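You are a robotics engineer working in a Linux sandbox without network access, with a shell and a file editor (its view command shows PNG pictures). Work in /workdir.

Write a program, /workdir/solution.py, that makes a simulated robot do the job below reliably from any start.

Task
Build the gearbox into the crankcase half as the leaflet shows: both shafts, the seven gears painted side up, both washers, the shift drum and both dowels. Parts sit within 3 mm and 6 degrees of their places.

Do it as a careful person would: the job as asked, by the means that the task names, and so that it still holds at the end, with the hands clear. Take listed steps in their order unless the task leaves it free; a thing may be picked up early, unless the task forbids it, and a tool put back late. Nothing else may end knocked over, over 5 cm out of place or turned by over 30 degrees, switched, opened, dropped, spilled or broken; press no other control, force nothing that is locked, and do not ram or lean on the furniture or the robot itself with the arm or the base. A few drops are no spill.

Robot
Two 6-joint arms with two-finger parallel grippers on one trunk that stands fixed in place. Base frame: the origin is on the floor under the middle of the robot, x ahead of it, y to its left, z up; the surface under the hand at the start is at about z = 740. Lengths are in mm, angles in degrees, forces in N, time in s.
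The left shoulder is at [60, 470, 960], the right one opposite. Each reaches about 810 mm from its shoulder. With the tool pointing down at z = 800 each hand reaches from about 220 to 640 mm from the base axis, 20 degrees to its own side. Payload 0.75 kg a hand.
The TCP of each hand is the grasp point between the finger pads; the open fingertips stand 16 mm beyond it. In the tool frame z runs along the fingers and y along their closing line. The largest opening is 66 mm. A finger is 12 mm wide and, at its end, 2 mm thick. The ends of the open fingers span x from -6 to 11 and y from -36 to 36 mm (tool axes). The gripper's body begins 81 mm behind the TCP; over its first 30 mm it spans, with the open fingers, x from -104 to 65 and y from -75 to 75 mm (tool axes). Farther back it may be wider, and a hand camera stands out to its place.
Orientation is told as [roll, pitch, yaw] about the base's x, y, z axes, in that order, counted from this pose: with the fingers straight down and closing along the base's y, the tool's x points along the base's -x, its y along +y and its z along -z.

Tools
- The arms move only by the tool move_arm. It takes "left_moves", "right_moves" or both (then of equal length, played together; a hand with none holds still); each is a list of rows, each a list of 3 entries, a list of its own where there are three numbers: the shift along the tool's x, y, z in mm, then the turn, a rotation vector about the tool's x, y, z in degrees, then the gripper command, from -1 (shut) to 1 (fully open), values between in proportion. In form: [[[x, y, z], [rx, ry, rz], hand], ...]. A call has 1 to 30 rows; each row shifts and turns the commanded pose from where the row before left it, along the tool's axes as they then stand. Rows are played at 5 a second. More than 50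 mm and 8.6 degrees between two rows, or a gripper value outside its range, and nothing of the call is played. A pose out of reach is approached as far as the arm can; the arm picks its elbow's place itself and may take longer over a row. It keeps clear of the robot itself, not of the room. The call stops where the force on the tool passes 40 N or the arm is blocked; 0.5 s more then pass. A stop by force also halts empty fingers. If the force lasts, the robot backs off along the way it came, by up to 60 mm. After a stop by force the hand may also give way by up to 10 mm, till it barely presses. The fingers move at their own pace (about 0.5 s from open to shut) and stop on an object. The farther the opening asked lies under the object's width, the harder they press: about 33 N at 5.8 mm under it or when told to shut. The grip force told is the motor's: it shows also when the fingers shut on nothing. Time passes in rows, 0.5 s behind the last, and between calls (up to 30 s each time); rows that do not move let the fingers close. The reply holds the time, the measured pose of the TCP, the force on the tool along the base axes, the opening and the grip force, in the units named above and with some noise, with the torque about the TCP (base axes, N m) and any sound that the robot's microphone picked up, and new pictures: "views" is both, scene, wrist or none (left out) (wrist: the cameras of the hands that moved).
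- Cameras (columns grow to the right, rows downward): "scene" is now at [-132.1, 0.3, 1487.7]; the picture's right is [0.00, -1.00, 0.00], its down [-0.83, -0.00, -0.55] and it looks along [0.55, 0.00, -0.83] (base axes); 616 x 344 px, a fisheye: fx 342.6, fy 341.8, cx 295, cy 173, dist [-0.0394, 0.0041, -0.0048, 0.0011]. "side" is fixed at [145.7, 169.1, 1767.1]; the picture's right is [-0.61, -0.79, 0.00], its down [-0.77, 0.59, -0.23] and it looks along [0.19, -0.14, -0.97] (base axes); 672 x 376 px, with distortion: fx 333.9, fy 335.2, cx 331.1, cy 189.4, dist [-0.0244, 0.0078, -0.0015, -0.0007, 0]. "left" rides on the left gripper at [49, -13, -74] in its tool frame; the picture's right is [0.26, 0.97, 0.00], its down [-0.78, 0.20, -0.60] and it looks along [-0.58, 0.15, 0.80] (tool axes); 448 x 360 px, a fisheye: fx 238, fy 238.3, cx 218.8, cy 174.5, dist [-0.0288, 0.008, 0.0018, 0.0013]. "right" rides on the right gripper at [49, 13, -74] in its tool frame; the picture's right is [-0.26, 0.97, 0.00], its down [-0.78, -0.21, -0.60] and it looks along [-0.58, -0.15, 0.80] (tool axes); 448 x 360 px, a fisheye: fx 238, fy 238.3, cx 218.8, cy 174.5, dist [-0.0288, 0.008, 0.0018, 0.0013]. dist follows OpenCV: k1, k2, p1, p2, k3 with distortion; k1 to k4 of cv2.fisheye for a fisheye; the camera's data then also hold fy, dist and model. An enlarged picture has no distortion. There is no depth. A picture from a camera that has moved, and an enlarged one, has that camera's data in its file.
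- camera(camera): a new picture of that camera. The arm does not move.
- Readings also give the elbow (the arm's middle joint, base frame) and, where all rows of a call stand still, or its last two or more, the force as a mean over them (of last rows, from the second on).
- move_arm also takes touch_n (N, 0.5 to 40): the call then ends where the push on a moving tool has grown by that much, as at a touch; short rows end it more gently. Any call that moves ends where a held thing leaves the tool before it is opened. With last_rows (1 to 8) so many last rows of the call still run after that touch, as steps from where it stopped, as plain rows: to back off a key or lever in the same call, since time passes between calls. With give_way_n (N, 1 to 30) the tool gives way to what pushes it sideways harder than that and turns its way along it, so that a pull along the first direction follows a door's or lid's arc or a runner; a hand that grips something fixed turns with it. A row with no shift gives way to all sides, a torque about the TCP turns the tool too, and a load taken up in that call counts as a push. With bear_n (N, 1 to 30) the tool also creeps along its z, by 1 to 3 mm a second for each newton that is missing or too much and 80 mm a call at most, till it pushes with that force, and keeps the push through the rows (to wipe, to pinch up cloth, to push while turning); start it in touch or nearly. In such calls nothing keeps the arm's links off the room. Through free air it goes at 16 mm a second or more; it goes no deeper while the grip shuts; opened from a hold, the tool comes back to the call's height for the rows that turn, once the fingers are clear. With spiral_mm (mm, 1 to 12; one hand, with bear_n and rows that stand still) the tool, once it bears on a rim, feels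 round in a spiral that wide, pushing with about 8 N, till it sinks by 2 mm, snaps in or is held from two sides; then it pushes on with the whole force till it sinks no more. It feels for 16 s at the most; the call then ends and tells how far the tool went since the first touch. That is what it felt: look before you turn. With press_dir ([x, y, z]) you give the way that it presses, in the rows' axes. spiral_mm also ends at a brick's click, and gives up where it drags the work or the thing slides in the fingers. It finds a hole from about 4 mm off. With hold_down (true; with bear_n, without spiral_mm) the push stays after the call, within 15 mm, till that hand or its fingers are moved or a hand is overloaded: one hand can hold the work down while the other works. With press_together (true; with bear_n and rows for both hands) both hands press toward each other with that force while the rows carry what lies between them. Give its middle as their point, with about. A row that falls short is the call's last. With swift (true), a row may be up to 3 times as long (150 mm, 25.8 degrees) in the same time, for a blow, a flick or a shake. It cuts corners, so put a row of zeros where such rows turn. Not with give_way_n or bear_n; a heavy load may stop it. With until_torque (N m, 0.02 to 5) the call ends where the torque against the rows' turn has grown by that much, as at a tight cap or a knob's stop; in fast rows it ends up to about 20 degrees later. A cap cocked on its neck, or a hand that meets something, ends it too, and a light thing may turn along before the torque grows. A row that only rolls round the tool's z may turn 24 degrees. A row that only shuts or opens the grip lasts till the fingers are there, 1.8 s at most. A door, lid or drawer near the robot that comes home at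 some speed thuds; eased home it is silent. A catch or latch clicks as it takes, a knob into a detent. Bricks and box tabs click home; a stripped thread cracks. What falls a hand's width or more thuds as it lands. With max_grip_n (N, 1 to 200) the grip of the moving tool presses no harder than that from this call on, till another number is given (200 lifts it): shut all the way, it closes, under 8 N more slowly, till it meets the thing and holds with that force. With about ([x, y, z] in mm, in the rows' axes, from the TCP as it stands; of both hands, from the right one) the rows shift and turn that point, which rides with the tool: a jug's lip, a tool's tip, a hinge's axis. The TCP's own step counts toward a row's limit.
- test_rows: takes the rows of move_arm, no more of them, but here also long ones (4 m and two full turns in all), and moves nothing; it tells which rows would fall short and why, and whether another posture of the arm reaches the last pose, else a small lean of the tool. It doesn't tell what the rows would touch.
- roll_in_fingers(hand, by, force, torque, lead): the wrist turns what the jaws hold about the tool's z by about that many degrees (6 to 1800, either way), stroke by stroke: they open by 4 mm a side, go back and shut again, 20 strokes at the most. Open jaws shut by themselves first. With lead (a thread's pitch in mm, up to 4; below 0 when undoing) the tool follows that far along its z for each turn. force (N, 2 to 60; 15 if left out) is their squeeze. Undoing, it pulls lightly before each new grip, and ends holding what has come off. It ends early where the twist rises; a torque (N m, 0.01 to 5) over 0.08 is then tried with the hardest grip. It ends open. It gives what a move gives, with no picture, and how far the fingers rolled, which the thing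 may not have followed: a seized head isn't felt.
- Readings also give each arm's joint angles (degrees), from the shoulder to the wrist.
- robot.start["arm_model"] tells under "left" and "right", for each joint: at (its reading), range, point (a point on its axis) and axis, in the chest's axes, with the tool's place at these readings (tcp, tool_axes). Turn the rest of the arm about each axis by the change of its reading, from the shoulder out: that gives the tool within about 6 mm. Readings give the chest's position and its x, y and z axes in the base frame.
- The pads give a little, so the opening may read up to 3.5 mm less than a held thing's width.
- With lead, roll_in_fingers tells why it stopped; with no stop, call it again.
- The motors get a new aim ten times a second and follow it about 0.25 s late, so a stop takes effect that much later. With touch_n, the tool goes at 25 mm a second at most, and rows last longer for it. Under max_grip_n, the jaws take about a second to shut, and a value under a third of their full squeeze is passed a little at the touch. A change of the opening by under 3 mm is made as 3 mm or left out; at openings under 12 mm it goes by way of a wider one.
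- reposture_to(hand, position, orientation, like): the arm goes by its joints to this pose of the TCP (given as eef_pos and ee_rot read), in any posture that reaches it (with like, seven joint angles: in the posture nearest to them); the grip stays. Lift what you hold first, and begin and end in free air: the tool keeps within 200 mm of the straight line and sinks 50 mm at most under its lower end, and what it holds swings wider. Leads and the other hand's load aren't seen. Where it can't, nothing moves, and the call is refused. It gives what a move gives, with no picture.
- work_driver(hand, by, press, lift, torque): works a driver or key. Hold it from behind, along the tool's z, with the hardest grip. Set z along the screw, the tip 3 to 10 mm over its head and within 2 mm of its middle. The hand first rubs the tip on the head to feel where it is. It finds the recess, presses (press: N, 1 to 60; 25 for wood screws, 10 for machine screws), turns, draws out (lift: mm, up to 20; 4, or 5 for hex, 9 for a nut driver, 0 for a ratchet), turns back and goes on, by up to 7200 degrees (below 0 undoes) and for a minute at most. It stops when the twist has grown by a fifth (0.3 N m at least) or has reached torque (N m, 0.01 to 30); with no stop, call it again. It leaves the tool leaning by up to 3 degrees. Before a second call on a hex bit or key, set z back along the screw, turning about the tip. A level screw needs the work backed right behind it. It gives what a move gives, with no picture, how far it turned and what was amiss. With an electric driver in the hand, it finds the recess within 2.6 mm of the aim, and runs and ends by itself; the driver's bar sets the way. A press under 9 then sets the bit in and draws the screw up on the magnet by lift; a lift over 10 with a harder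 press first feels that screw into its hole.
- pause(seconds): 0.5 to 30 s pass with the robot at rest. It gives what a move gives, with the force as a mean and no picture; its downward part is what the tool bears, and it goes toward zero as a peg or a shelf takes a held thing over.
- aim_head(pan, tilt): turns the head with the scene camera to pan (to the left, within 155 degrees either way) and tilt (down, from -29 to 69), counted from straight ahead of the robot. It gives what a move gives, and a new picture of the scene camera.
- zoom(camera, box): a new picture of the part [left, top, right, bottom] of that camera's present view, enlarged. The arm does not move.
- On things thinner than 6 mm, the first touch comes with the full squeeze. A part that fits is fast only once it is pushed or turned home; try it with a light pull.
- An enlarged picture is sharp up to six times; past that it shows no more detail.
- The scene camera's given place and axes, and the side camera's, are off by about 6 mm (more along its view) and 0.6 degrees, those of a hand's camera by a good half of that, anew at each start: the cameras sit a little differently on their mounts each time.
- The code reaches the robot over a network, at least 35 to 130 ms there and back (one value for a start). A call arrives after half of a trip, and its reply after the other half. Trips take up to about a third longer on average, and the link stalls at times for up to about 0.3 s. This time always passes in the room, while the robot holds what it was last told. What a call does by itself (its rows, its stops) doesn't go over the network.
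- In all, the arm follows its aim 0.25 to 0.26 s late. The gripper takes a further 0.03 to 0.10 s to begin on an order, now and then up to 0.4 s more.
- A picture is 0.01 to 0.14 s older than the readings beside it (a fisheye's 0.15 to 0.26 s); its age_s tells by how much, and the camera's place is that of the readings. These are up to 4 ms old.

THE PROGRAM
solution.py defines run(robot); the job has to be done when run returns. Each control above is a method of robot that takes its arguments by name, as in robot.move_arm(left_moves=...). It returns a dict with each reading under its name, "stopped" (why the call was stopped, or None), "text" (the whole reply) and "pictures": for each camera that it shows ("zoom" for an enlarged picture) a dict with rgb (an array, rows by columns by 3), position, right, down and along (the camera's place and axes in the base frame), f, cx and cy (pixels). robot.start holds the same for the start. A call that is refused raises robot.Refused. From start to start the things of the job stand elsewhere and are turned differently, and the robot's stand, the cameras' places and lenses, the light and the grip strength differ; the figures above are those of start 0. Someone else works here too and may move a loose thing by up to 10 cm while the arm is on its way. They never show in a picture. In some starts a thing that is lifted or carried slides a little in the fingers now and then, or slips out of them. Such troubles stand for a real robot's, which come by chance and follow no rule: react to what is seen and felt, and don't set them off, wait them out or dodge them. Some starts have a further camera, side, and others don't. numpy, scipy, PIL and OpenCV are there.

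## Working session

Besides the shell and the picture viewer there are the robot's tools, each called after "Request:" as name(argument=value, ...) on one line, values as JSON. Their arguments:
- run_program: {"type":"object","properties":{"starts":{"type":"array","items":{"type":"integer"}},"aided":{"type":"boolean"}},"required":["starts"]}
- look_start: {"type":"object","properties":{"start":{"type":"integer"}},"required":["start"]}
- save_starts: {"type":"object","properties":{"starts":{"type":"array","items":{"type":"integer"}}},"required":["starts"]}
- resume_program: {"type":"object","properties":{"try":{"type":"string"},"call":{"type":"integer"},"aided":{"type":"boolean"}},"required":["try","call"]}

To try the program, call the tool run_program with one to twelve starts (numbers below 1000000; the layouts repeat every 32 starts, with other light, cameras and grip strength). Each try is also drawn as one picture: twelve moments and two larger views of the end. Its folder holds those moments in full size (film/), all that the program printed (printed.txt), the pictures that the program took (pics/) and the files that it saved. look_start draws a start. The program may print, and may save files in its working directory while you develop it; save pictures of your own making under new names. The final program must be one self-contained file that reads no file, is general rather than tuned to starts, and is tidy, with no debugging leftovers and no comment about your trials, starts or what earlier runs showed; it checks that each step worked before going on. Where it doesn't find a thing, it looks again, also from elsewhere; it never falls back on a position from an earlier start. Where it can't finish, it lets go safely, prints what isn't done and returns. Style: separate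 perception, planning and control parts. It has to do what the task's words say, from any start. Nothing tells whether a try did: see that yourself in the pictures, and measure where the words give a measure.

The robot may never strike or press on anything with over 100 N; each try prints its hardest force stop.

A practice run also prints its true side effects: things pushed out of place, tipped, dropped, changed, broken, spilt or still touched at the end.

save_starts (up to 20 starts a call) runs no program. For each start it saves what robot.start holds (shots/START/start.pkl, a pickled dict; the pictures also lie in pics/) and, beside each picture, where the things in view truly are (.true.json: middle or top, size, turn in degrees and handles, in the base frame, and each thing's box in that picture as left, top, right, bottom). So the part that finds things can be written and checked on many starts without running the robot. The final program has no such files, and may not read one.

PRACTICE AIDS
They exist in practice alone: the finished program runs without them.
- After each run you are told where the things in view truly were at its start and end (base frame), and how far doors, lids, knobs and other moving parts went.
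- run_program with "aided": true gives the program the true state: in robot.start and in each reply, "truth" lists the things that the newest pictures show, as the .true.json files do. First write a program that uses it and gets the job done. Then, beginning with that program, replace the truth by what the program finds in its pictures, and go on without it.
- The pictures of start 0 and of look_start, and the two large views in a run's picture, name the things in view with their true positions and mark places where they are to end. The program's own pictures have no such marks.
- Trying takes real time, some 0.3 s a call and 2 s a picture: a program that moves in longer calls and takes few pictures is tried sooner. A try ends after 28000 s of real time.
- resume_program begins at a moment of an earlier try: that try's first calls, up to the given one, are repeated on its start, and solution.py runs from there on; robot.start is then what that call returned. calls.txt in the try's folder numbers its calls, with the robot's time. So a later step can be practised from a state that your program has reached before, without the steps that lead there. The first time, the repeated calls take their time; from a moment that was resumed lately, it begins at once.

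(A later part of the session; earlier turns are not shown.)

```bash
cd /workdir; mkdir -p dev view; cat > dev/mont.py <<'E'
import pickle, numpy as np, cv2, sys
ims=[]
for i in range(32):
    s=pickle.load(open(f'shots/{i}/start.pkl','rb'))
    im=s['pictures']['scene']['rgb'][:,:,::-1].copy()
    im=cv2.resize(im[20:270,130:530],None,fx=1.6,fy=1.6,interpolation=cv2.INTER_CUBIC)
    cv2.putText(im,f"{i} {list(s['pictures'])}",(5,20),0,0.6,(0,255,255),2)
    ims.append(im)
for k in range(0,32,9):
    sub=ims[k:k+9]
    while len(sub)<9: sub.append(np.zeros_like(ims[0]))
    m=np.vstack([np.hstack(sub[r*3:r*3+3]) for r in range(3)])
    cv2.imwrite(f'view/mont{k//9}.png',m)
E
python3 dev/mont.py
cat > dev/truths.py <<'E'
import json,glob,pickle
for i in range(32):
    T={}
    for f in glob.glob(f'shots/{i}/pics/*.true.json'):
        for t in json.load(open(f))['things']:
            T[(t['name'],tuple(t['centre']))]=t
    s=pickle.load(open(f'shots/{i}/start.pkl','rb'))
    print(i,s['left_eef_pos'],s['right_eef_pos'],s['chest position'],s['head pan, tilt'], s['pictures']['scene']['position'])
    print('   ', '; '.join(f"{k[0].replace(' marked gear','')} {[int(v) for v in k[1]]}"+(f" tilt{t['tilt']}" if t['tilt'] else '') for k,t in sorted(T.items())))
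E
python3 dev/truths.py
```

```text
0 [334.6, 116.2, 1003.7] [314.4, -163.3, 1059.9] [-0.1, 0.1, 960.0] [0.2, 56.3] [-1.3210e+02  3.0000e-01  1.4877e+03]
    blue [269, -80, 748]; case dowel [282, -336, 750]; case dowel [366, -306, 750]; countershaft [450, -255, 795]; green [419, 149, 748]; main shaft [500, -205, 803]; orange [247, 27, 748]; purple [302, 195, 748]; red bullet plug [252, -386, 746] tilt90; red [456, 224, 748]; shift drum [232, -195, 785]; thrust washer [264, -293, 741]; thrust washer [282, -200, 748]; white [239, 162, 748]; yellow bullet plug [324, -386, 746] tilt90; yellow [637, 203, 748]
1 [344.3, 82.9, 1005.9] [325.2, -263.1, 1080.6] [0.0, -0.0, 959.9] [15.1, 58.4] [-138.    18.7 1486.4]
    blue [309, 191, 748]; case dowel [283, 27, 750]; case dowel [400, -379, 750]; countershaft [500, -305, 795]; green [370, 182, 748]; main shaft [550, -255, 803]; orange [323, -148, 748]; purple [354, -46, 748]; red bullet plug [302, -436, 746] tilt90; red [462, 121, 748]; shift drum [605, -339, 785]; thrust washer [294, -334, 741]; thrust washer [330, -205, 741]; white [289, -84, 748]; yellow bullet plug [374, -436, 746] tilt90; yellow [328, 109, 748]
2 [267.7, 112.9, 1066.6] [303.5, -183.2, 1090.0] [0.1, -0.0, 960.0] [-11.2, 37.3] [-117.4  -17.8 1516.7]
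    blue [431, 237, 748]; case dowel [293, -86, 750]; case dowel [329, -254, 750]; countershaft [500, -205, 795]; green [357, 263, 748]; main shaft [550, -155, 803]; orange [327, 113, 748]; purple [350, 48, 748]; red bullet plug [302, -336, 746] tilt90; red [567, 216, 748]; shift drum [271, -283, 785]; thrust washer [310, -124, 741]; thrust washer [337, -196, 748] tilt30; white [286, -42, 748]; yellow bullet plug [374, -336, 746] tilt90; yellow [578, 309, 748]
3 [418.0, 348.8, 1062.2] [344.5, -78.8, 973.9] [0.1, -0.0, 960.0] [38.9, 64.0] [-156.9   40.5 1479.8]
    blue [428, 352, 748]; case dowel [271, -20, 750]; countershaft [500, -105, 795]; green [297, 399, 748]; main shaft [550, -55, 803]; orange [273, 303, 748]; purple [308, 241, 748]; red bullet plug [302, -236, 746] tilt90; red [502, 333, 748]; shift drum [302, 113, 785]; thrust washer [283, -99, 741]; thrust washer [335, -53, 748]; white bullet plug [338, -266, 746] tilt90; white [344, 15, 748]; yellow bullet plug [374, -236, 746] tilt90; yellow [357, 316, 748]
4 [352.0, 34.6, 973.1] [352.9, -224.2, 1057.5] [0.1, -0.1, 960.1] [4.3, 39.9] [-117.6    6.7 1512.8]
    blue [372, 179, 748]; case dowel [398, 114, 750]; case dowel [557, -338, 750]; countershaft [500, -305, 795]; green [453, 110, 748]; main shaft [550, -255, 803]; orange [285, 190, 748]; purple [278, -4, 748]; red bullet plug [302, -436, 746] tilt90; red [540, 184, 748]; shift drum [396, -245, 767] tilt90; thrust washer [308, -342, 741]; thrust washer [321, -142, 741]; white [342, -27, 748]; yellow bullet plug [374, -436, 746] tilt90; yellow [443, 181, 748]
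5 [369.5, 197.2, 1039.1] [275.2, -92.1, 1072.9] [-0.1, 0.1, 960.0] [0.1, 38.4] [-1.1630e+02  1.0000e-01  1.5149e+03]
    blue [593, 98, 748]; case dowel [291, 46, 750]; case dowel [295, 117, 750]; countershaft [500, -205, 795]; green [495, 239, 748]; main shaft [550, -155, 803]; orange [310, 160, 748]; purple [307, -22, 748]; red bullet plug [302, -336, 746] tilt90; red [583, 231, 748]; shift drum [367, -274, 785]; thrust washer [314, -219, 741]; thrust washer [336, -149, 748]; white [318, -89, 748]; yellow bullet plug [374, -336, 746] tilt90; yellow [395, 246, 748]
6 [349.6, 230.6, 1058.1] [270.3, -104.8, 1061.2] [0.0, -0.0, 960.1] [3.8, 37.5] [-115.9    6.1 1516.5]
    blue [367, 266, 748]; case dowel [288, 1, 750]; case dowel [358, -263, 750]; countershaft [500, -205, 795]; green [307, 59, 748]; main shaft [550, -155, 803]; orange [314, 203, 748]; purple [335, -61, 748]; red bullet plug [302, -336, 746] tilt90; red [557, 301, 748]; shift drum [285, -137, 785]; thrust washer [288, -215, 741]; thrust washer [335, -133, 741]; white [525, 211, 748]; yellow bullet plug [374, -336, 746] tilt90; yellow [460, 244, 748]
7 [307.7, 175.9, 1082.8] [329.4, -129.0, 998.1] [0.0, 0.1, 960.0] [-6.1, 62.4] [-140.7   -7.1 1481.7]
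    blue [332, 276, 748]; case dowel [291, -46, 750]; case dowel [350, -51, 750]; countershaft [500, -205, 795]; green [299, 194, 748]; main shaft [550, -155, 803]; orange [537, 314, 748]; purple [309, 67, 748]; red bullet plug [302, -336, 746] tilt90; red [574, 218, 748]; shift drum [294, -91, 785]; thrust washer [305, -151, 745] tilt18; thrust washer [334, -219, 741]; white [304, 129, 748]; yellow bullet plug [374, -336, 746] tilt90; yellow [417, 268, 748]
8 [289.2, 24.3, 1044.6] [420.7, -315.2, 1003.0] [-0.1, 0.1, 959.9] [5.5, 49.8] [-126.4    7.8 1498. ]
    blue [388, 27, 748]; case dowel [362, -126, 750]; case dowel [461, -357, 750]; countershaft [550, -355, 795]; green [531, 112, 748]; main shaft [600, -305, 803]; orange [389, -52, 748]; purple [344, 162, 748]; red bullet plug [352, -486, 746] tilt90; red [429, 126, 748]; shift drum [374, -430, 785]; thrust washer [363, -283, 741]; thrust washer [374, -220, 741]; white [325, 86, 748]; yellow bullet plug [424, -486, 746] tilt90; yellow [619, 68, 748]
9 [324.5, 142.6, 1065.3] [365.6, -201.9, 1039.1] [0.1, -0.0, 959.9] [-22.6, 41.5] [-125.4  -34.  1510.1]
    blue [314, 159, 748]; case dowel [586, -101, 750]; case dowel [621, -220, 750]; countershaft [500, -205, 795]; green [458, 210, 748]; main shaft [550, -155, 803]; orange [328, 235, 748]; purple [321, 22, 748]; red bullet plug [302, -336, 746] tilt90; red [545, 228, 748]; shift drum [390, -264, 785]; thrust washer [310, -186, 745] tilt16; thrust washer [310, -133, 741]; white [299, -72, 748]; yellow bullet plug [374, -336, 746] tilt90; yellow [422, 313, 748]
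10 [283.4, 63.5, 1059.6] [309.1, -174.0, 1067.6] [-0.0, 0.1, 960.0] [-17.6, 40.6] [-122.1  -26.9 1511.7]
    blue [505, 127, 748]; case dowel [295, -311, 750]; case dowel [586, -125, 750]; countershaft [500, -305, 795]; green [306, -94, 748]; main shaft [550, -255, 803]; orange [572, 55, 748]; purple [277, -226, 748]; red bullet plug [302, -436, 746] tilt90; red [594, 156, 748]; shift drum [367, -362, 785]; thrust washer [332, -300, 748]; thrust washer [337, -209, 741]; white [416, 184, 748]; yellow bullet plug [374, -436, 746] tilt90; yellow [334, 90, 748]
11 [342.4, 88.4, 996.9] [350.3, -228.9, 1065.6] [-0.0, 0.0, 960.1] [-4.5, 35.5] [-114.8   -7.3 1519.6]
    blue [312, 139, 748]; case dowel [545, -112, 750]; countershaft [450, -355, 795]; gearbox leaflet [694, -61, 873]; green [335, 70, 748]; main shaft [500, -305, 803]; orange [263, 42, 748]; purple [284, -209, 748]; red bullet plug [252, -486, 746] tilt90; red [516, 77, 748]; shift drum [302, -68, 785]; thrust washer [264, -356, 746] tilt22; thrust washer [284, -278, 741]; white [371, 128, 748]; yellow bullet plug [324, -486, 746] tilt90; yellow [439, 111, 748]
12 [379.2, 176.0, 1004.3] [424.5, -761.6, 1006.2] [0.1, -0.1, 959.9] [-23.5, 68.8] [-153.8  -23.2 1474.7]
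    blue [304, 135, 748]; case dowel [337, -85, 750]; case dowel [601, -239, 750]; countershaft [500, -205, 795]; gearbox leaflet [749, 39, 873]; green [416, 222, 748]; main shaft [550, -155, 803]; orange [279, 201, 748]; purple [312, 1, 748]; red [559, 273, 748]; shift drum [613, -72, 757] tilt90; thrust washer [320, -130, 741]; thrust washer [384, -270, 741]; white [363, 228, 748]; yellow [469, 288, 748]
13 [281.1, 72.5, 1063.3] [264.0, -119.6, 1072.8] [0.0, 0.0, 960.0] [16.9, 59.7] [-140.1   20.3 1484.8]
    blue [372, 267, 748]; case dowel [302, -65, 750]; case dowel [368, -260, 750]; countershaft [500, -205, 795]; green [331, 173, 748]; main shaft [550, -155, 803]; orange [452, 207, 748]; purple [323, 25, 748]; red bullet plug [302, -336, 746] tilt90; red [551, 264, 748]; shift drum [480, -256, 785]; thrust washer [297, -147, 745] tilt17; thrust washer [312, -224, 741]; white [329, 86, 748]; yellow bullet plug [374, -336, 746] tilt90; yellow [462, 293, 748]
14 [345.9, 75.6, 974.3] [438.4, -384.1, 1048.3] [0.3, 0.0, 960.0] [2.9, 68.8] [-149.     2.9 1474.7]
    blue [240, 17, 748]; case dowel [272, -389, 750]; case dowel [297, -42, 750]; countershaft [450, -355, 795]; green bullet plug [360, -536, 746] tilt90; green [302, 119, 748]; main shaft [500, -305, 803]; orange [277, -133, 748]; purple [264, -205, 748]; red [534, 103, 748]; shift drum [402, -256, 786] tilt19; thrust washer [264, -278, 741]; thrust washer [329, -421, 741]; white [370, 83, 748]; yellow bullet plug [324, -486, 746] tilt90; yellow [448, 126, 748]
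15 [353.8, 10.0, 996.2] [341.0, -298.2, 1032.8] [-0.1, -0.1, 959.9] [-38.5, 68.4] [-161.2  -36.4 1475. ]
    blue [343, 154, 748]; case dowel [298, -408, 750]; case dowel [616, -337, 750]; countershaft [500, -355, 795]; green [373, 79, 748]; main shaft [550, -305, 803]; orange [301, -144, 748]; purple [305, -234, 748]; red bullet plug [302, -486, 746] tilt90; red [550, 80, 748]; shift drum [382, -420, 785]; thrust washer [327, -355, 747] tilt27; thrust washer [335, -297, 748]; white [329, 12, 748]; yellow bullet plug [374, -486, 746] tilt90; yellow [461, 129, 748]
16 [348.9, 59.9, 1001.2] [304.4, -182.1, 1070.8] [-0.0, 0.0, 960.0] [-0.6, 68.8] [-1.4900e+02 -7.0000e-01  1.4748e+03]
    blue [418, 99, 748]; case dowel [283, -135, 750]; countershaft [500, -305, 795]; gearbox leaflet [700, -82, 873]; green [525, 193, 748]; main shaft [550, -255, 803]; orange [309, 100, 748]; purple [322, -60, 748]; red bullet plug [302, -436, 746] tilt90; red [552, 123, 748]; shift drum [350, -157, 785]; thrust washer [300, -251, 745] tilt18; thrust washer [347, -344, 741]; white [295, 162, 748]; yellow bullet plug [374, -436, 746] tilt90; yellow [440, 164, 748]
17 [299.3, 188.9, 1096.9] [272.3, -99.3, 1058.9] [-0.3, -0.1, 959.9] [-7.9, 68.8] [-149.5   -8.  1474.7]
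    blue [323, 142, 748]; case dowel [284, 44, 750]; countershaft [500, -205, 795]; green [351, 279, 748]; main shaft [550, -155, 803]; orange [451, 217, 748]; purple [326, -53, 748]; red bullet plug [302, -336, 746] tilt90; red [556, 270, 748]; shift drum [279, -183, 785]; thrust washer [326, -249, 741]; thrust washer [343, -130, 741]; white bullet plug [338, -366, 746] tilt90; white [292, 209, 748]; yellow bullet plug [374, -336, 746] tilt90; yellow [467, 284, 748]
18 [328.0, 133.7, 1048.6] [330.9, -125.9, 1009.8] [-0.1, 0.0, 960.1] [-32.3, 67.8] [-156.8  -31.7 1475.7]
    blue [317, 183, 748]; case dowel [278, -324, 750]; case dowel [339, -68, 750]; countershaft [500, -255, 795]; green [582, 228, 748]; main shaft [550, -205, 803]; orange [282, -16, 748]; purple [352, -23, 748]; red bullet plug [302, -386, 746] tilt90; red [521, 154, 748]; shift drum [298, -167, 785]; thrust washer [321, -159, 741]; thrust washer [339, -293, 741]; white [287, 130, 748]; yellow bullet plug [374, -386, 746] tilt90; yellow [420, 222, 748]
19 [337.8, 105.9, 975.5] [352.7, -225.5, 1069.4] [-0.1, -0.0, 960.0] [12.8, 61.1] [-140.4   15.  1483.3]
    blue [363, 238, 748]; case dowel [307, -63, 750]; case dowel [643, -268, 750]; countershaft [500, -255, 795]; green [394, 170, 748]; main shaft [550, -205, 803]; orange [330, -146, 748]; purple [301, 138, 748]; red bullet plug [302, -386, 746] tilt90; red [595, 195, 748]; shift drum [419, -334, 785]; thrust washer [311, -258, 745] tilt19; thrust washer [336, -201, 748]; white [300, 36, 748]; yellow bullet plug [374, -386, 746] tilt90; yellow [469, 203, 748]
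20 [277.5, 85.5, 1059.9] [263.0, -122.2, 1078.4] [0.0, 0.1, 960.0] [13.2, 53.3] [-131.7   17.7 1493.1]
    blue [273, 169, 748]; case dowel [282, -225, 750]; case dowel [374, -284, 750]; countershaft [500, -205, 795]; green [370, 243, 748]; main shaft [550, -155, 803]; orange [338, -33, 748]; purple [268, 51, 748]; red bullet plug [302, -336, 746] tilt90; red [553, 275, 748]; shift drum [579, -258, 785]; thrust washer [291, -115, 741]; thrust washer [325, -241, 741]; white [333, 158, 748]; yellow bullet plug [374, -336, 746] tilt90; yellow [477, 257, 748]
21 [347.6, 68.0, 1022.4] [360.4, -213.0, 1056.0] [0.0, -0.2, 959.9] [18.3, 68.8] [-151.7   18.2 1474.4]
    blue [413, 141, 748]; case dowel [412, -387, 750]; case dowel [585, -355, 750]; countershaft [550, -305, 795]; green [487, 120, 748]; main shaft [600, -255, 803]; orange [360, -97, 748]; purple [373, -14, 748]; red bullet plug [352, -436, 746] tilt90; red [626, 156, 748]; shift drum [360, -186, 785]; thrust washer [362, -249, 745] tilt18; thrust washer [373, -298, 748]; white [373, 64, 748]; yellow bullet plug [424, -436, 746] tilt90; yellow [535, 185, 748]
22 [351.6, 42.5, 1013.1] [377.3, -289.9, 1055.6] [-0.1, 0.0, 959.8] [13.1, 48.8] [-127.1   18.5 1499.4]
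    blue [358, 159, 748]; case dowel [439, 139, 750]; case dowel [441, -353, 750]; countershaft [550, -305, 795]; green [434, 192, 748]; main shaft [600, -255, 803]; orange [379, -9, 748]; purple [398, -111, 748]; red bullet plug [352, -436, 746] tilt90; red [621, 157, 748]; shift drum [371, -376, 785]; thrust washer [363, -295, 746] tilt22; thrust washer [364, -209, 741]; white [320, -127, 748]; yellow bullet plug [424, -436, 746] tilt90; yellow [527, 161, 748]
23 [395.7, 469.8, 1036.7] [310.3, -377.2, 1064.8] [0.0, -0.0, 960.1] [-33.2, 49.9] [-139.3  -44.3 1497.7]
    blue [301, 71, 748]; case dowel [314, -164, 750]; case dowel [342, -229, 750]; countershaft [500, -405, 795]; green [372, 102, 748]; main shaft [550, -355, 803]; orange [295, -29, 748]; purple [305, -94, 748]; red bullet plug [302, -536, 746] tilt90; red [564, 22, 748]; shift drum [348, -389, 785]; thrust washer [292, -356, 741]; thrust washer [332, -400, 748]; white [312, -299, 748]; yellow bullet plug [374, -536, 746] tilt90; yellow [442, 28, 748]
24 [342.4, 90.8, 1038.7] [322.6, -145.8, 1008.1] [-0.0, 0.0, 960.0] [0.4, 51.7] [-1.2810e+02  6.0000e-01  1.4952e+03]
    blue [298, 238, 748]; case dowel [270, -157, 750]; case dowel [353, -368, 750]; countershaft [450, -255, 795]; green [412, 163, 748]; main shaft [500, -205, 803]; orange [340, 142, 748]; purple [333, -320, 748]; red bullet plug [252, -386, 746] tilt90; red [506, 190, 748]; shift drum [274, 79, 785]; thrust washer [234, -212, 741]; thrust washer [263, -113, 741]; white [254, 173, 748]; yellow bullet plug [324, -386, 746] tilt90; yellow [435, 235, 748]
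25 [288.9, 27.2, 1039.4] [383.0, -273.7, 997.7] [0.0, 0.1, 960.1] [20.1, 56.4] [-137.7   25.4 1489. ]
    blue [344, 51, 748]; case dowel [366, -353, 750]; case dowel [403, -173, 750]; countershaft [550, -305, 795]; green [368, -107, 748]; main shaft [600, -255, 803]; orange [595, 206, 748]; purple [327, -29, 748]; red bullet plug [352, -436, 746] tilt90; red [603, 137, 748]; shift drum [361, -69, 757] tilt90; thrust washer [334, -303, 741]; thrust washer [349, -249, 745] tilt18; white [393, 221, 748]; yellow bullet plug [424, -436, 746] tilt90; yellow [428, 125, 748]
26 [327.9, 133.4, 1015.8] [322.5, -147.2, 1008.7] [0.0, -0.1, 959.9] [-2.5, 32.5] [-112.8   -4.1 1524.6]
    blue [517, 162, 748]; case dowel [369, 25, 750]; case dowel [429, -172, 750]; countershaft [600, -305, 795]; green [449, 173, 748]; main shaft [650, -255, 803]; orange [419, 61, 748]; purple [442, -102, 748]; red bullet plug [402, -436, 746] tilt90; red [656, 157, 748]; shift drum [376, -284, 785]; thrust washer [438, -210, 741]; thrust washer [510, -360, 741]; white [376, 193, 748]; yellow bullet plug [474, -436, 746] tilt90; yellow [585, 185, 748]
27 [342.0, 240.7, 1067.8] [340.1, -97.5, 974.5] [0.1, 0.1, 959.9] [8.1, 38.2] [-117.2   12.9 1515.4]
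    blue [363, 330, 748]; case dowel [274, 134, 750]; case dowel [371, -205, 750]; countershaft [450, -155, 795]; green [255, 54, 748]; main shaft [500, -105, 803]; orange [282, 222, 748]; purple [355, 263, 748]; red bullet plug [252, -286, 746] tilt90; red [451, 357, 748]; shift drum [297, -225, 785]; thrust washer [256, -50, 741]; thrust washer [266, -143, 746] tilt22; white [280, 290, 748]; yellow bullet plug [324, -286, 746] tilt90; yellow [529, 265, 748]
28 [261.3, 127.3, 1085.0] [331.4, -124.6, 1013.4] [0.1, -0.1, 959.8] [-1.0, 47.0] [-1.234e+02 -1.500e+00  1.502e+03]
    blue [278, 237, 748]; case dowel [287, 83, 750]; case dowel [556, 73, 750]; countershaft [450, -205, 795]; green [404, 309, 748]; main shaft [500, -155, 803]; orange [246, 6, 748]; purple [229, -65, 748]; red bullet plug [252, -336, 746] tilt90; red [486, 207, 748]; shift drum [308, -74, 785]; thrust washer [244, -131, 741]; thrust washer [245, -215, 741]; white [230, 159, 748]; yellow bullet plug [324, -336, 746] tilt90; yellow [387, 234, 748]
29 [351.6, 227.2, 1041.3] [329.4, -130.3, 1003.1] [0.2, 0.0, 960.1] [3.6, 60.5] [-138.2    4.3 1483.9]
    blue [360, 186, 748]; case dowel [322, -53, 750]; case dowel [589, 20, 750]; countershaft [500, -205, 795]; green [296, 90, 748]; main shaft [550, -155, 803]; orange [286, 268, 748]; purple [305, 6, 748]; red bullet plug [302, -336, 746] tilt90; red [558, 248, 748]; shift drum [349, -266, 785]; thrust washer [303, -97, 741]; thrust washer [331, -157, 746] tilt23; white [354, 280, 748]; yellow bullet plug [374, -336, 746] tilt90; yellow [464, 262, 748]
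30 [326.8, 135.7, 1038.5] [365.4, -202.6, 1006.0] [0.1, 0.1, 960.0] [15.3, 58.5] [-138.1   18.8 1486.3]
    blue [472, 190, 748]; case dowel [333, -391, 750]; case dowel [353, -24, 750]; countershaft [500, -305, 795]; green [314, 52, 748]; main shaft [550, -255, 803]; orange [297, -103, 748]; purple [300, -25, 748]; red bullet plug [302, -436, 746] tilt90; red [574, 117, 748]; shift drum [280, -232, 785]; thrust washer [304, -327, 741]; thrust washer [312, -174, 741]; white [378, 117, 748]; yellow bullet plug [374, -436, 746] tilt90; yellow [311, 153, 748]
31 [327.7, 135.4, 996.0] [441.5, -282.4, 1016.6] [0.0, 0.1, 960.1] [-26.5, 56.9] [-141.3  -32.8 1488.2]
    blue [319, 277, 748]; case dowel [300, -258, 750]; case dowel [456, -120, 750]; countershaft [500, -205, 795]; green bullet plug [410, -386, 746] tilt90; green [314, 83, 748]; main shaft [550, -155, 803]; orange [298, -65, 748]; purple [586, 183, 748]; red [522, 312, 748]; shift drum [368, -269, 785]; thrust washer [308, -202, 745] tilt18; thrust washer [325, -129, 741]; white [363, -20, 748]; yellow bullet plug [374, -336, 746] tilt90; yellow [430, 299, 748]
```

View /workdir/view/mont0.png

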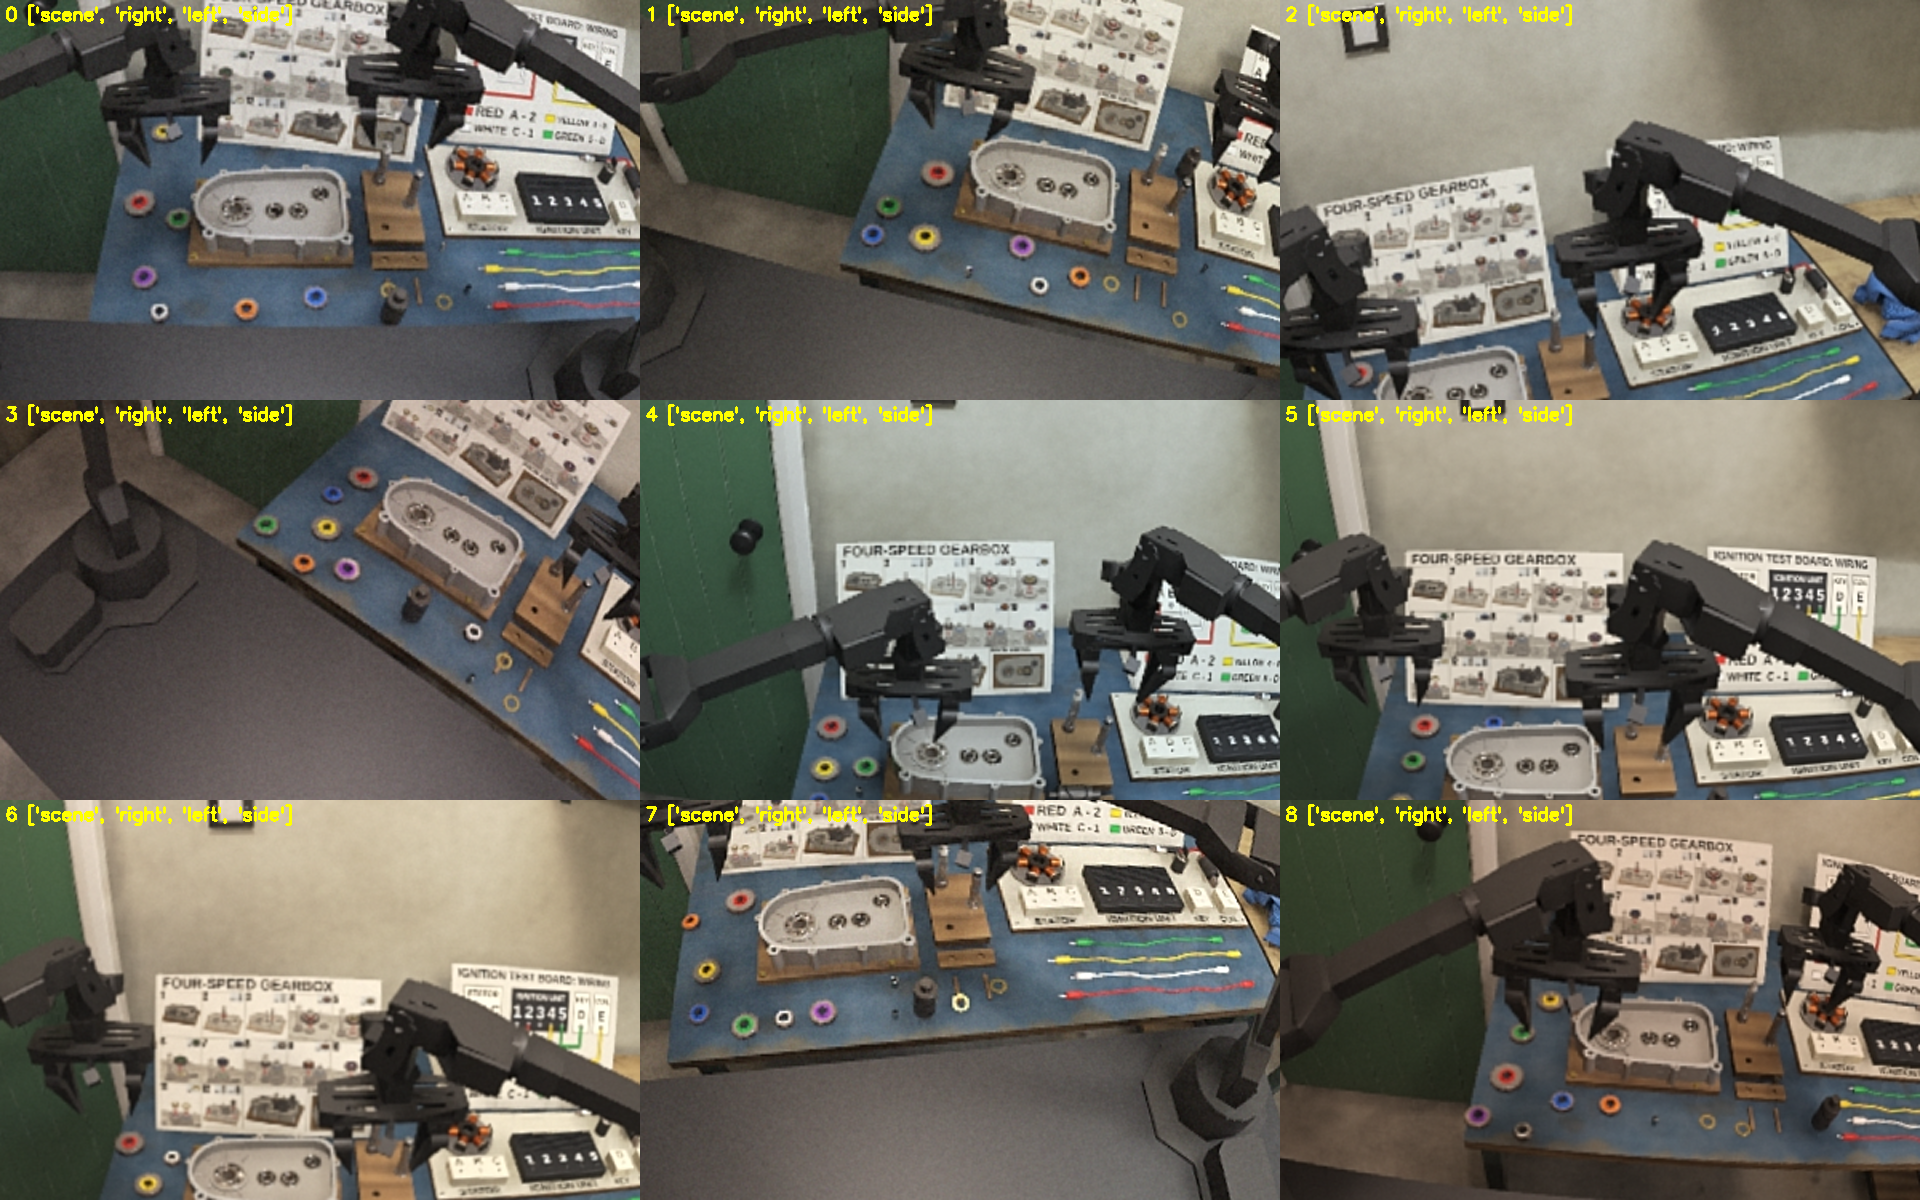

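```bash
cd /workdir; cat > solution.py <<'E'
import numpy as np, pickle
from scipy.spatial.transform import Rotation as Rot
R0=np.diag([-1.,1,-1])
def rot(rpy): return Rot.from_euler('xyz',rpy,degrees=True).as_matrix()@R0
def run(robot):
    s=robot.start
    print(type(robot), [a for a in dir(robot) if not a.startswith('_')])
    print(s.get('truth'))
    def go(hand,p,R,g=1,**k):
        p0,Ra=cmd[hand]
        dr=Rot.from_matrix(Ra.T@R).as_rotvec()
        n=int(max(1,np.ceil(np.linalg.norm(p-p0)/45),np.ceil(np.degrees(np.linalg.norm(dr))/8)))
        rows=[];Rc=Ra
        for i in range(n):
            rows.append([(Rc.T@(p-p0)/n).tolist(),np.degrees(dr/n).tolist(),g])
            Rc=Rc@Rot.from_rotvec(dr/n).as_matrix()
        r=robot.move_arm(**{hand+'_moves':rows},**k)
        cmd[hand]=(p,R)
        print(r['text'])
        return r
    cmd={h:(np.array(s[h+'_eef_pos']),rot(s[h+'_ee_rot'])) for h in ('left','right')}
    go('left',np.array([300,420,1000.]),rot([0,0,0]))
    go('right',np.array([300,-420,1000.]),rot([0,0,0]))
    r=robot.aim_head(pan=0,tilt=45)
    print(r['text'])
    r=robot.zoom(camera='scene',box=[250,70,400,190])
    print(r['text']); print({k:{a:(b if a!='rgb' else b.shape) for a,b in p.items()} for k,p in r['pictures'].items()})
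    for box in ([250,70,325,130],[325,70,400,130],[250,125,325,190],[325,125,400,190],[240,180,360,260],[350,180,450,290]):
        r=robot.zoom(camera='scene',box=box)
        print(r['text']); print({k:{a:(b if a!='rgb' else b.shape) for a,b in p.items()} for k,p in r['pictures'].items()})
    r=go('right',np.array([480,0,960.]),rot([0,-25,0]),views='wrist')
    r=robot.camera(camera='right')
    for box in ([100,60,330,280],[100,60,220,170],[210,60,330,170],[100,160,220,280],[210,160,330,280]):
        r=robot.zoom(camera='right',box=box)
        print(r['text']); print({k:{a:(b if a!='rgb' else b.shape) for a,b in p.items()} for k,p in r['pictures'].items()})
E
```

```text
(no output)
```

Request:
run_program(starts=[0], aided=true)

```text
start 0: the program ran to its end; ended at 9 s after 17 calls; force stops 0; side effects: none; picture: runs/003_start0/film.png
truly, at the start (base frame, mm): main shaft middle [500.0, -205.0, 803.0], turned 90.0 degrees; countershaft middle [450.0, -255.0, 795.0], turned 90.0 degrees; red marked gear middle [456.0, 224.0, 748.0], turned 156.0 degrees; yellow marked gear middle [637.0, 203.0, 748.0], turned -73.0 degrees; green marked gear middle [419.0, 149.0, 748.0], turned -180.0 degrees; blue marked gear middle [269.0, -80.0, 748.0], turned -63.0 degrees; white marked gear middle [239.0, 162.0, 748.0], turned 0.0 degrees; orange marked gear middle [247.0, 27.0, 748.0], turned -61.0 degrees; purple marked gear middle [302.0, 195.0, 748.0], turned 158.0 degrees; thrust washer middle [282.0, -200.0, 748.0], turned 90.0 degrees; case dowel middle [282.0, -336.0, 750.0], turned 117.0 degrees; thrust washer middle [264.0, -293.0, 741.0], turned 56.0 degrees; case dowel middle [366.0, -306.0, 750.0], turned 103.0 degrees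; shift drum middle [232.0, -195.0, 785.0], turned 158.0 degrees; yellow bullet plug middle [324.0, -386.0, 746.0], turned 0.0 degrees; red bullet plug middle [252.0, -386.0, 746.0], turned 0.0 degrees
truly, at the end (base frame, mm): main shaft middle [500.0, -205.0, 803.0], turned 90.0 degrees; countershaft middle [450.0, -255.0, 795.0], turned 90.0 degrees; red marked gear middle [456.0, 224.0, 748.0], turned 156.0 degrees; yellow marked gear middle [637.0, 203.0, 748.0], turned -73.0 degrees; green marked gear middle [419.0, 149.0, 748.0], turned -180.0 degrees; blue marked gear middle [269.0, -80.0, 748.0], turned -63.0 degrees; white marked gear middle [239.0, 162.0, 748.0], turned 0.0 degrees; orange marked gear middle [247.0, 27.0, 748.0], turned -61.0 degrees; purple marked gear middle [302.0, 195.0, 748.0], turned 158.0 degrees; thrust washer middle [282.0, -200.0, 748.0], turned 90.0 degrees; case dowel middle [282.0, -336.0, 750.0], turned 117.0 degrees; thrust washer middle [264.0, -293.0, 741.0], turned 56.0 degrees; case dowel middle [366.0, -306.0, 750.0], turned 103.0 degrees; shift drum middle [232.0, -195.0, 785.0], turned 158.0 degrees; gearbox leaflet middle [689.0, -88.0, 873.0], turned -97.0 degrees
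4, -1.e+00,  0.e+00]), 'down': array([-7.080e-01,  5.000e-04, -7.062e-01]), 'along': array([ 7.062e-01, -5.000e-04, -7.080e-01]), 'f': 1665.2, 'cx': -257.2, 'cy': -34.4, 'age_s': 0.169, 'rgb': (616, 616, 3)}}
time_s: 8.4
left_eef_pos: [300.3, 420.0, 997.7]
left_ee_rot: [-0.6, 0.6, 0.1]
left_wrist_force: [6.6, -1.7, -0.3]
left_torque: [0.04, -0.1, 0.01]
left_width: 66.0
left_grip_force: 0.0
left_joint angles: [11.2, -19.8, 0.0, 122.4, 0.7, 78.0, 11.1]
left_elbow: [15.0, 479.0, 1262.0]
right_eef_pos: [478.7, -1.8, 958.5]
right_ee_rot: [-0.2, -24.4, 0.1]
right_wrist_force: [-5.7, -8.3, -1.3]
right_torque: [0.12, 0.03, 0.01]
right_width: 66.0
right_grip_force: 0.0
right_joint angles: [54.4, 57.7, 0.0, 18.8, -19.7, 89.0, 52.1]
right_elbow: [226.0, -238.0, 1069.8]
right joints allow a turn about the tool's z of: [120.0, -220.0]
chest position: [-0.1, 0.1, 960.0]
chest axes: [[1.0, 0.0, 0.0], [0.0, 1.0, 0.0], [0.0, 0.0, 1.0]]
head pan, tilt: [0.0, 45.1]
1.61 times; it has an f, cx and cy of its own
{'zoom': {'position': array([ 403.5,   10.9, 1006.7]), 'right': array([0.2339, 0.9665, 0.1061]), 'down': array([ 0.4564, -0.2056,  0.8657]), 'along': array([ 0.8585, -0.154 , -0.4891]), 'f': 382.9, 'cx': 232.9, 'cy': 234.3, 'age_s': 0.253, 'rgb': (448, 448, 3)}}
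3.06 times; it has an f, cx and cy of its own
{'zoom': {'position': array([ 403.6,   11. , 1007.2]), 'right': array([0.2341, 0.9663, 0.1078]), 'down': array([ 0.4553, -0.2069,  0.866 ]), 'along': array([ 0.859 , -0.1536, -0.4883]), 'f': 729.3, 'cx': 443.7, 'cy': 444.4, 'age_s': 0.256, 'rgb': (448, 448, 3)}}
3.13 times; it has an f, cx and cy of its own
{'zoom': {'position': array([ 403.7,   11.1, 1007.2]), 'right': array([0.234 , 0.9662, 0.1084]), 'down': array([ 0.4553, -0.2074,  0.8658]), 'along': array([ 0.8591, -0.1533, -0.4884]), 'f': 744.9, 'cx': 29.7, 'cy': 445.9, 'age_s': 0.26, 'rgb': (448, 448, 3)}}
3.12 times; it has an f, cx and cy of its own
{'zoom': {'position': array([ 403.7,   11.1, 1007.2]), 'right': array([0.234 , 0.9662, 0.1085]), 'down': array([ 0.4552, -0.2075,  0.8658]), 'along': array([ 0.8591, -0.1533, -0.4883]), 'f': 741.4, 'cx': 443.7, 'cy': 51.8, 'age_s': 0.23, 'rgb': (448, 448, 3)}}
3.18 times; it has an f, cx and cy of its own
{'zoom': {'position': array([ 403.7,   11.1, 1007.2]), 'right': array([0.234 , 0.9662, 0.1086]), 'down': array([ 0.4551, -0.2075,  0.8658]), 'along': array([ 0.8591, -0.1532, -0.4883]), 'f': 756.8, 'cx': 29.8, 'cy': 50.7, 'age_s': 0.243, 'rgb': (448, 448, 3)}}
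```

```bash
cd /workdir; ls -R runs/003_start0 | head -80; cat runs/003_start0/calls.txt; head -c 6000 runs/003_start0/printed.txt
```

```text
runs/003_start0:
calls.txt
film
film.png
pics
printed.txt
solution.py

runs/003_start0/film:
00_0s.png
01_0s.png
02_0s.png
03_5s.png
04_5s.png
05_5s.png
06_5s.png
07_5s.png
08_5s.png
09_9s.png
10_9s.png
11_9s.png

runs/003_start0/pics:
000_left.json
000_left.png
000_right.json
000_right.png
000_scene.json
000_scene.png
000_side.json
000_side.png
003_scene.json
003_scene.png
004_zoom.json
004_zoom.png
005_zoom.json
005_zoom.png
006_zoom.json
006_zoom.png
007_zoom.json
007_zoom.png
008_zoom.json
008_zoom.png
009_zoom.json
009_zoom.png
010_zoom.json
010_zoom.png
011_right.json
011_right.png
012_right.json
012_right.png
013_zoom.json
013_zoom.png
014_zoom.json
014_zoom.png
015_zoom.json
015_zoom.png
016_zoom.json
016_zoom.png
017_zoom.json
017_zoom.png
1 2.0 s move_arm
2 3.8 s move_arm
3 5.0 s aim_head
4 5.0 s zoom
5 5.1 s zoom
6 5.2 s zoom
7 5.3 s zoom
8 5.3 s zoom
9 5.4 s zoom
10 5.5 s zoom
11 8.4 s move_arm
12 8.5 s camera
13 8.6 s zoom
14 8.6 s zoom
15 8.7 s zoom
16 8.8 s zoom
17 8.9 s zoom
<class '__main__.Robot'> ['Refused', 'start']
[{'name': 'main shaft', 'centre': [500.0, -205.0, 803.0], 'size': [21.0, 21.0, 118.0], 'yaw': 90.0, 'tilt': 0, 'foot_top_z': [744.0, 862.0]}, {'name': 'countershaft', 'centre': [450.0, -255.0, 795.0], 'size': [25.0, 25.0, 102.0], 'yaw': 90.0, 'tilt': 0, 'foot_top_z': [744.0, 846.0]}, {'name': 'red marked gear', 'centre': [456.0, 224.0, 748.0], 'size': [56.0, 56.0, 15.0], 'yaw': 156.0, 'tilt': 0, 'foot_top_z': [740.0, 755.0]}, {'name': 'yellow marked gear', 'centre': [637.0, 203.0, 748.0], 'size': [49.0, 49.0, 15.0], 'yaw': -73.0, 'tilt': 0, 'foot_top_z': [740.0, 755.0]}, {'name': 'green marked gear',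 'centre': [419.0, 149.0, 748.0], 'size': [42.0, 42.0, 15.0], 'yaw': -180.0, 'tilt': 0, 'foot_top_z': [740.0, 755.0]}, {'name': 'blue marked gear', 'centre': [269.0, -80.0, 748.0], 'size': [36.0, 36.0, 15.0], 'yaw': -63.0, 'tilt': 0, 'foot_top_z': [740.0, 755.0]}, {'name': 'white marked gear', 'centre': [239.0, 162.0, 748.0], 'size': [27.0, 27.0, 15.0], 'yaw': 0.0, 'tilt': 0, 'foot_top_z': [740.0, 755.0]}, {'name': 'orange marked gear', 'centre': [247.0, 27.0, 748.0], 'size': [34.0, 34.0, 15.0], 'yaw': -61.0, 'tilt': 0, 'foot_top_z': [740.0, 755.0]}, {'name': 'purple marked gear', 'centre': [302.0, 195.0, 748.0], 'size': [41.0, 41.0, 15.0], 'yaw': 158.0, 'tilt': 0, 'foot_top_z': [740.0, 755.0]}, {'name': 'thrust washer', 'centre': [282.0, -200.0, 748.0], 'size': [28.0, 27.0, 2.0], 'yaw': 90.0, 'tilt': 0, 'foot_top_z': [747.0, 749.0]}, {'name': 'case dowel', 'centre': [282.0, -336.0, 750.0], 'size': [10.0, 10.0, 20.0], 'yaw': 117.0, 'tilt': 0, 'foot_top_z': [740.0, 760.0]}, {'name': 'thrust washer', 'centre': [264.0, -293.0, 741.0], 'size': [28.0, 27.0, 2.0], 'yaw': 56.0, 'tilt': 0, 'foot_top_z': [740.0, 742.0]}, {'name': 'case dowel', 'centre': [366.0, -306.0, 750.0], 'size': [10.0, 10.0, 20.0], 'yaw': 103.0, 'tilt': 0, 'foot_top_z': [740.0, 760.0]}, {'name': 'shift drum', 'centre': [232.0, -195.0, 785.0], 'size': [35.0, 35.0, 91.0], 'yaw': 158.0, 'tilt': 0, 'foot_top_z': [740.0, 831.0]}, {'name': 'yellow bullet plug', 'centre': [324.0, -386.0, 746.0], 'size': [12.0, 12.0, 40.0], 'yaw': 0.0, 'tilt': 90, 'foot_top_z': [738.0, 753.0]}, {'name': 'red bullet plug', 'centre': [252.0, -386.0, 746.0], 'size': [12.0, 12.0, 40.0], 'yaw': 0.0, 'tilt': 90, 'foot_top_z': [738.0, 753.0]}]
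time_s: 2.0
left_eef_pos: [302.2, 418.0, 998.9]
left_ee_rot: [-0.5, 0.3, -0.2]
left_wrist_force: [7.7, -1.3, 1.2]
left_torque: [-0.01, -0.26, -0.01]
left_width: 66.0
left_grip_force: 0.0
left_joint angles: [11.7, -19.6, 0.0, 121.9, 0.6, 77.9, 11.3]
left_elbow: [16.9, 478.9, 1263.0]
right_eef_pos: [314.6, -162.9, 1059.6]
right_ee_rot: [-0.4, 0.4, 0.0]
right_wrist_force: [2.6, 2.8, 3.7]
right_torque: [-0.12, 0.16, 0.0]
right_width: 66.0
right_grip_force: 0.1
right_joint angles: [50.3, 8.1, 0.0, 79.9, 0.1, 92.6, 50.2]
right_elbow: [124.0, -392.1, 1249.0]
left joints allow a turn about the tool's z of: [180.0, -160.0]
chest position: [-0.1, 0.1, 960.0]
chest axes: [[1.0, 0.0, 0.0], [0.0, 1.0, 0.0], [0.0, 0.0, 1.0]]
head pan, tilt: [0.2, 56.3]
time_s: 3.8
left_eef_pos: [301.2, 419.7, 997.7]
left_ee_rot: [-0.5, 0.5, 0.0]
left_wrist_force: [7.5, -1.6, 1.1]
left_torque: [0.04, -0.1, -0.02]
left_width: 66.0
left_grip_force: 0.0
left_joint angles: [11.3, -19.7, 0.0, 122.2, 0.7, 77.9, 11.1]
left_elbow: [15.9, 479.0, 1263.1]
right_eef_pos: [301.3, -417.4, 997.7]
right_ee_rot: [0.3, 0.7, 0.0]
right_wrist_force: [7.1, 1.8, 2.7]
right_torque: [-0.11, 0.18, -0.01]
right_width: 66.0
right_grip_force: 0.1
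right_joint angles: [11.9, -19.4, 0.0, 121.9, 0.5, 78.1, 11.8]
right_elbow: [18.0, -478.9, 1262.9]
right joints allow a turn about the tool's z of: [160.0, -180.0]
chest position: [-0.1, 0.1, 960.0]
chest axes: [[1.0, 0.0, 0.0], [0.0, 1.0, 0.0], [0.0, 0.0, 1.0]]
head pan, tilt: [0.2, 56.3]
time_s: 5.0
left_eef_pos: [300.9, 419.8, 997.6]
left_ee_rot: [-0.5, 0.6, 0.0]
left_wrist_force: [6.7, -2.5, 0.6]
left_torque: [0.01, -0.15, 0.05]
left_width: 66.0
left_grip_force: 0.0
left_joint angles: [11.2, -19.7, 0.0, 122.3, 0.7, 77.9, 11.1]
left_elbow: [15.9, 478.8, 1262.0]
right_eef_pos: [301.3, -418.8, 997.2]
right_ee_rot: [0.4, 0.6, -0.1]
right_wrist_force: [7.3, 1.3, 2.9]
right_torque: [-0.09, 0.2, -0.01]
right_width: 66.0
right_grip_force: 0.1
right_joint angles: [11.5, -19.6, 0.0, 122.2, 0.6, 78.0, 11.4]
right_elbow: [17.3, -479.1, 1263.0]
chest position: [-0.1, 0.1, 960.0]
chest axes: [[1.0, 0.0, 0.0], [0.0, 1.0, 0.0], [0.0, 0.0, 1.0]]
head pan, tilt: [0.0, 45.1]
3.85 times; it has an f, cx and cy of its own
{'zoom': {'position': array([-120.5,   -0. , 1503.6]), 'right': array([-6.e-04, -1.e+00,  0.e+00]), 'down': array([-7.081e-01,  5.000e-04, -7.062e-01]), 'along': array([ 7.062e-01, -5.000e-04, -7.081e-01]), 'f': 1320.7, 'cx': 180.4, 'cy': 487.8, 'age_s': 0.184, 'rgb': (616, 616, 3)}}
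6.71 times; it has an f, cx and cy of its own
{'zoom': {'position': array([-120.5,   -0. , 1503.6]), 'right': array([-6.e-04, -1.e+00,  0.e+00]), 'down': array([-7.080e-01,  5.000e-04, -7.062e-01]), 'along': array([ 7.062e-01, -5.000e-04, -7.080e-01]), 'f': 2297.9, 'cx': 360.2, 'cy': 814.0, 'age_s': 0.178, 'rgb': (616, 616, 3)}}
6.71 times; it has an f, cx and cy of its own
{'zoom': {'position': array([-120.5,   -0. , 1503.6]), 'right': array([-6.e-04, -1.e+00,  0.e+00]), 'down': array([-7.080e-01,  5.000e-04, -7.062e-01]), 'along': array([ 7.062e-01, -5.000e-04, -7.080e-01]), 'f': 2297.9, 'cx': -172.7, 'cy': 825.8, 'age_s': 0.191, 'rgb': (616, 616, 3)}}
6.71 times; it has an f, cx and cy of its own
{'zoom': {'position': array([-120.5,   -0. , 1503.6]), 'right': array([-6.e-04, -1.e+00,  0.e+00]), 'down': array([-7.080e-01,  5.000e-04, -7.062e-01]), 'along': array([ 7.062e-01, -5.000e-04, -7.080e-01]), 'f': 2297.9, 'cx': 359.2, 'cy': 414.1, 'age_s': 0.171, 'rgb': (616, 616, 3)}}
6.71 times; it has an f, cx and cy of its own
{'zoom': {'position': array([-120.5,   -0. , 1503.6]), 'right': array([-6.e-04, -1.e+00, 
```

View /workdir/runs/003_start0/film.png

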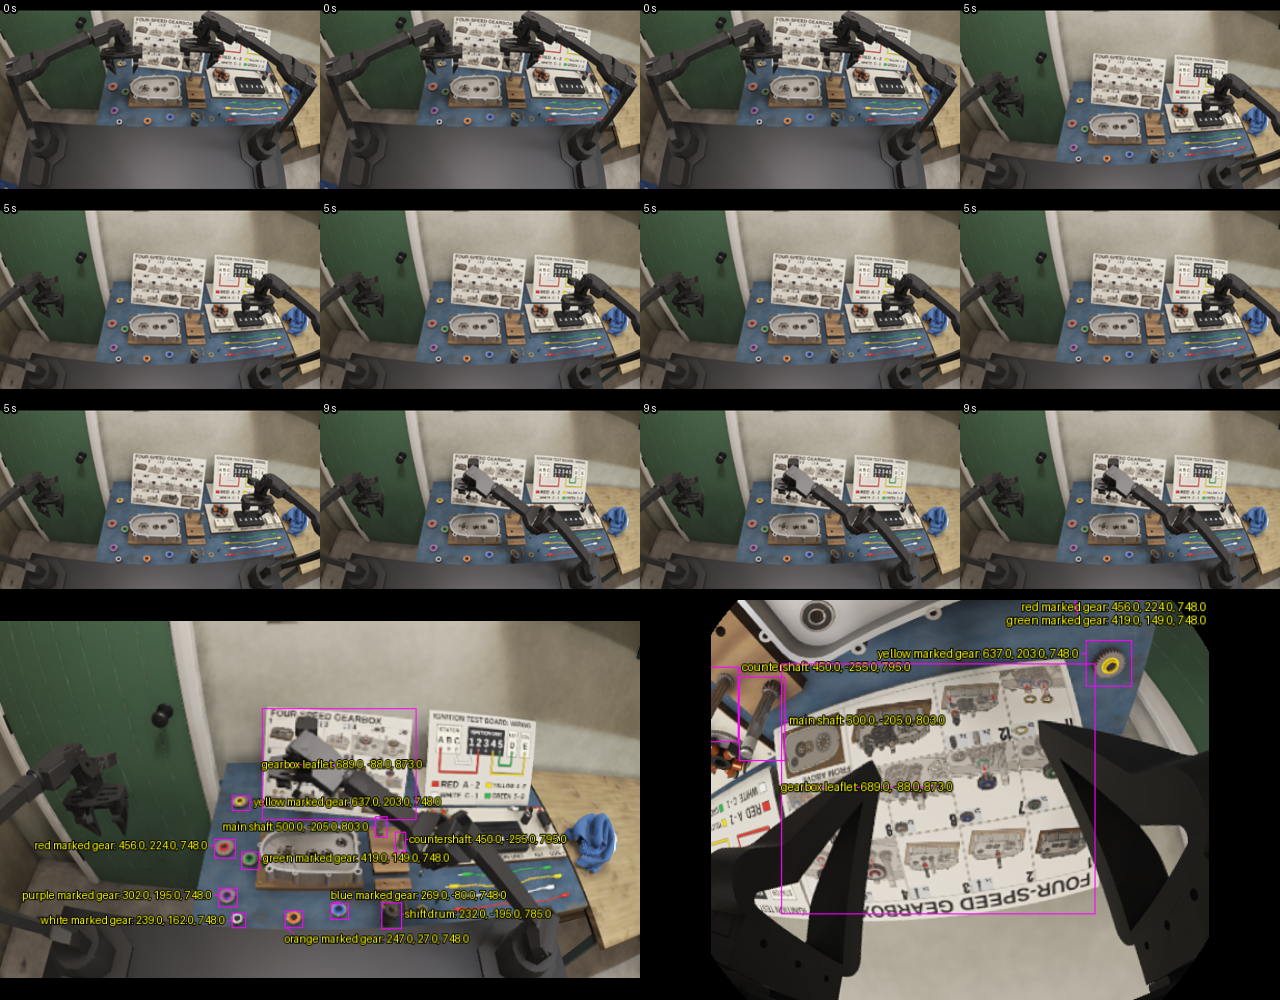

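```bash
cd /workdir; python3 -c "
import cv2,numpy as np
d='runs/003_start0/pics/'
L=[cv2.imread(d+f'{i:03d}_zoom.png') for i in (5,6,7,8)]
cv2.imwrite('view/a.png',cv2.resize(np.vstack([np.hstack(L[:2]),np.hstack(L[2:])]),None,fx=1.3,fy=1.3,interpolation=cv2.INTER_CUBIC))
L=[cv2.imread(d+f'{i:03d}_zoom.png') for i in (9,10)]
cv2.imwrite('view/b.png',cv2.resize(np.hstack(L),None,fx=1.4,fy=1.4,interpolation=cv2.INTER_CUBIC))
L=[cv2.imread(d+f'{i:03d}_zoom.png') for i in (14,15,16,17)]
cv2.imwrite('view/c.png',cv2.resize(np.vstack([np.hstack(L[:2]),np.hstack(L[2:])])[::-1,::-1],None,fx=1.6,fy=1.6,interpolation=cv2.INTER_CUBIC))
"
```

```text
(no output)
```

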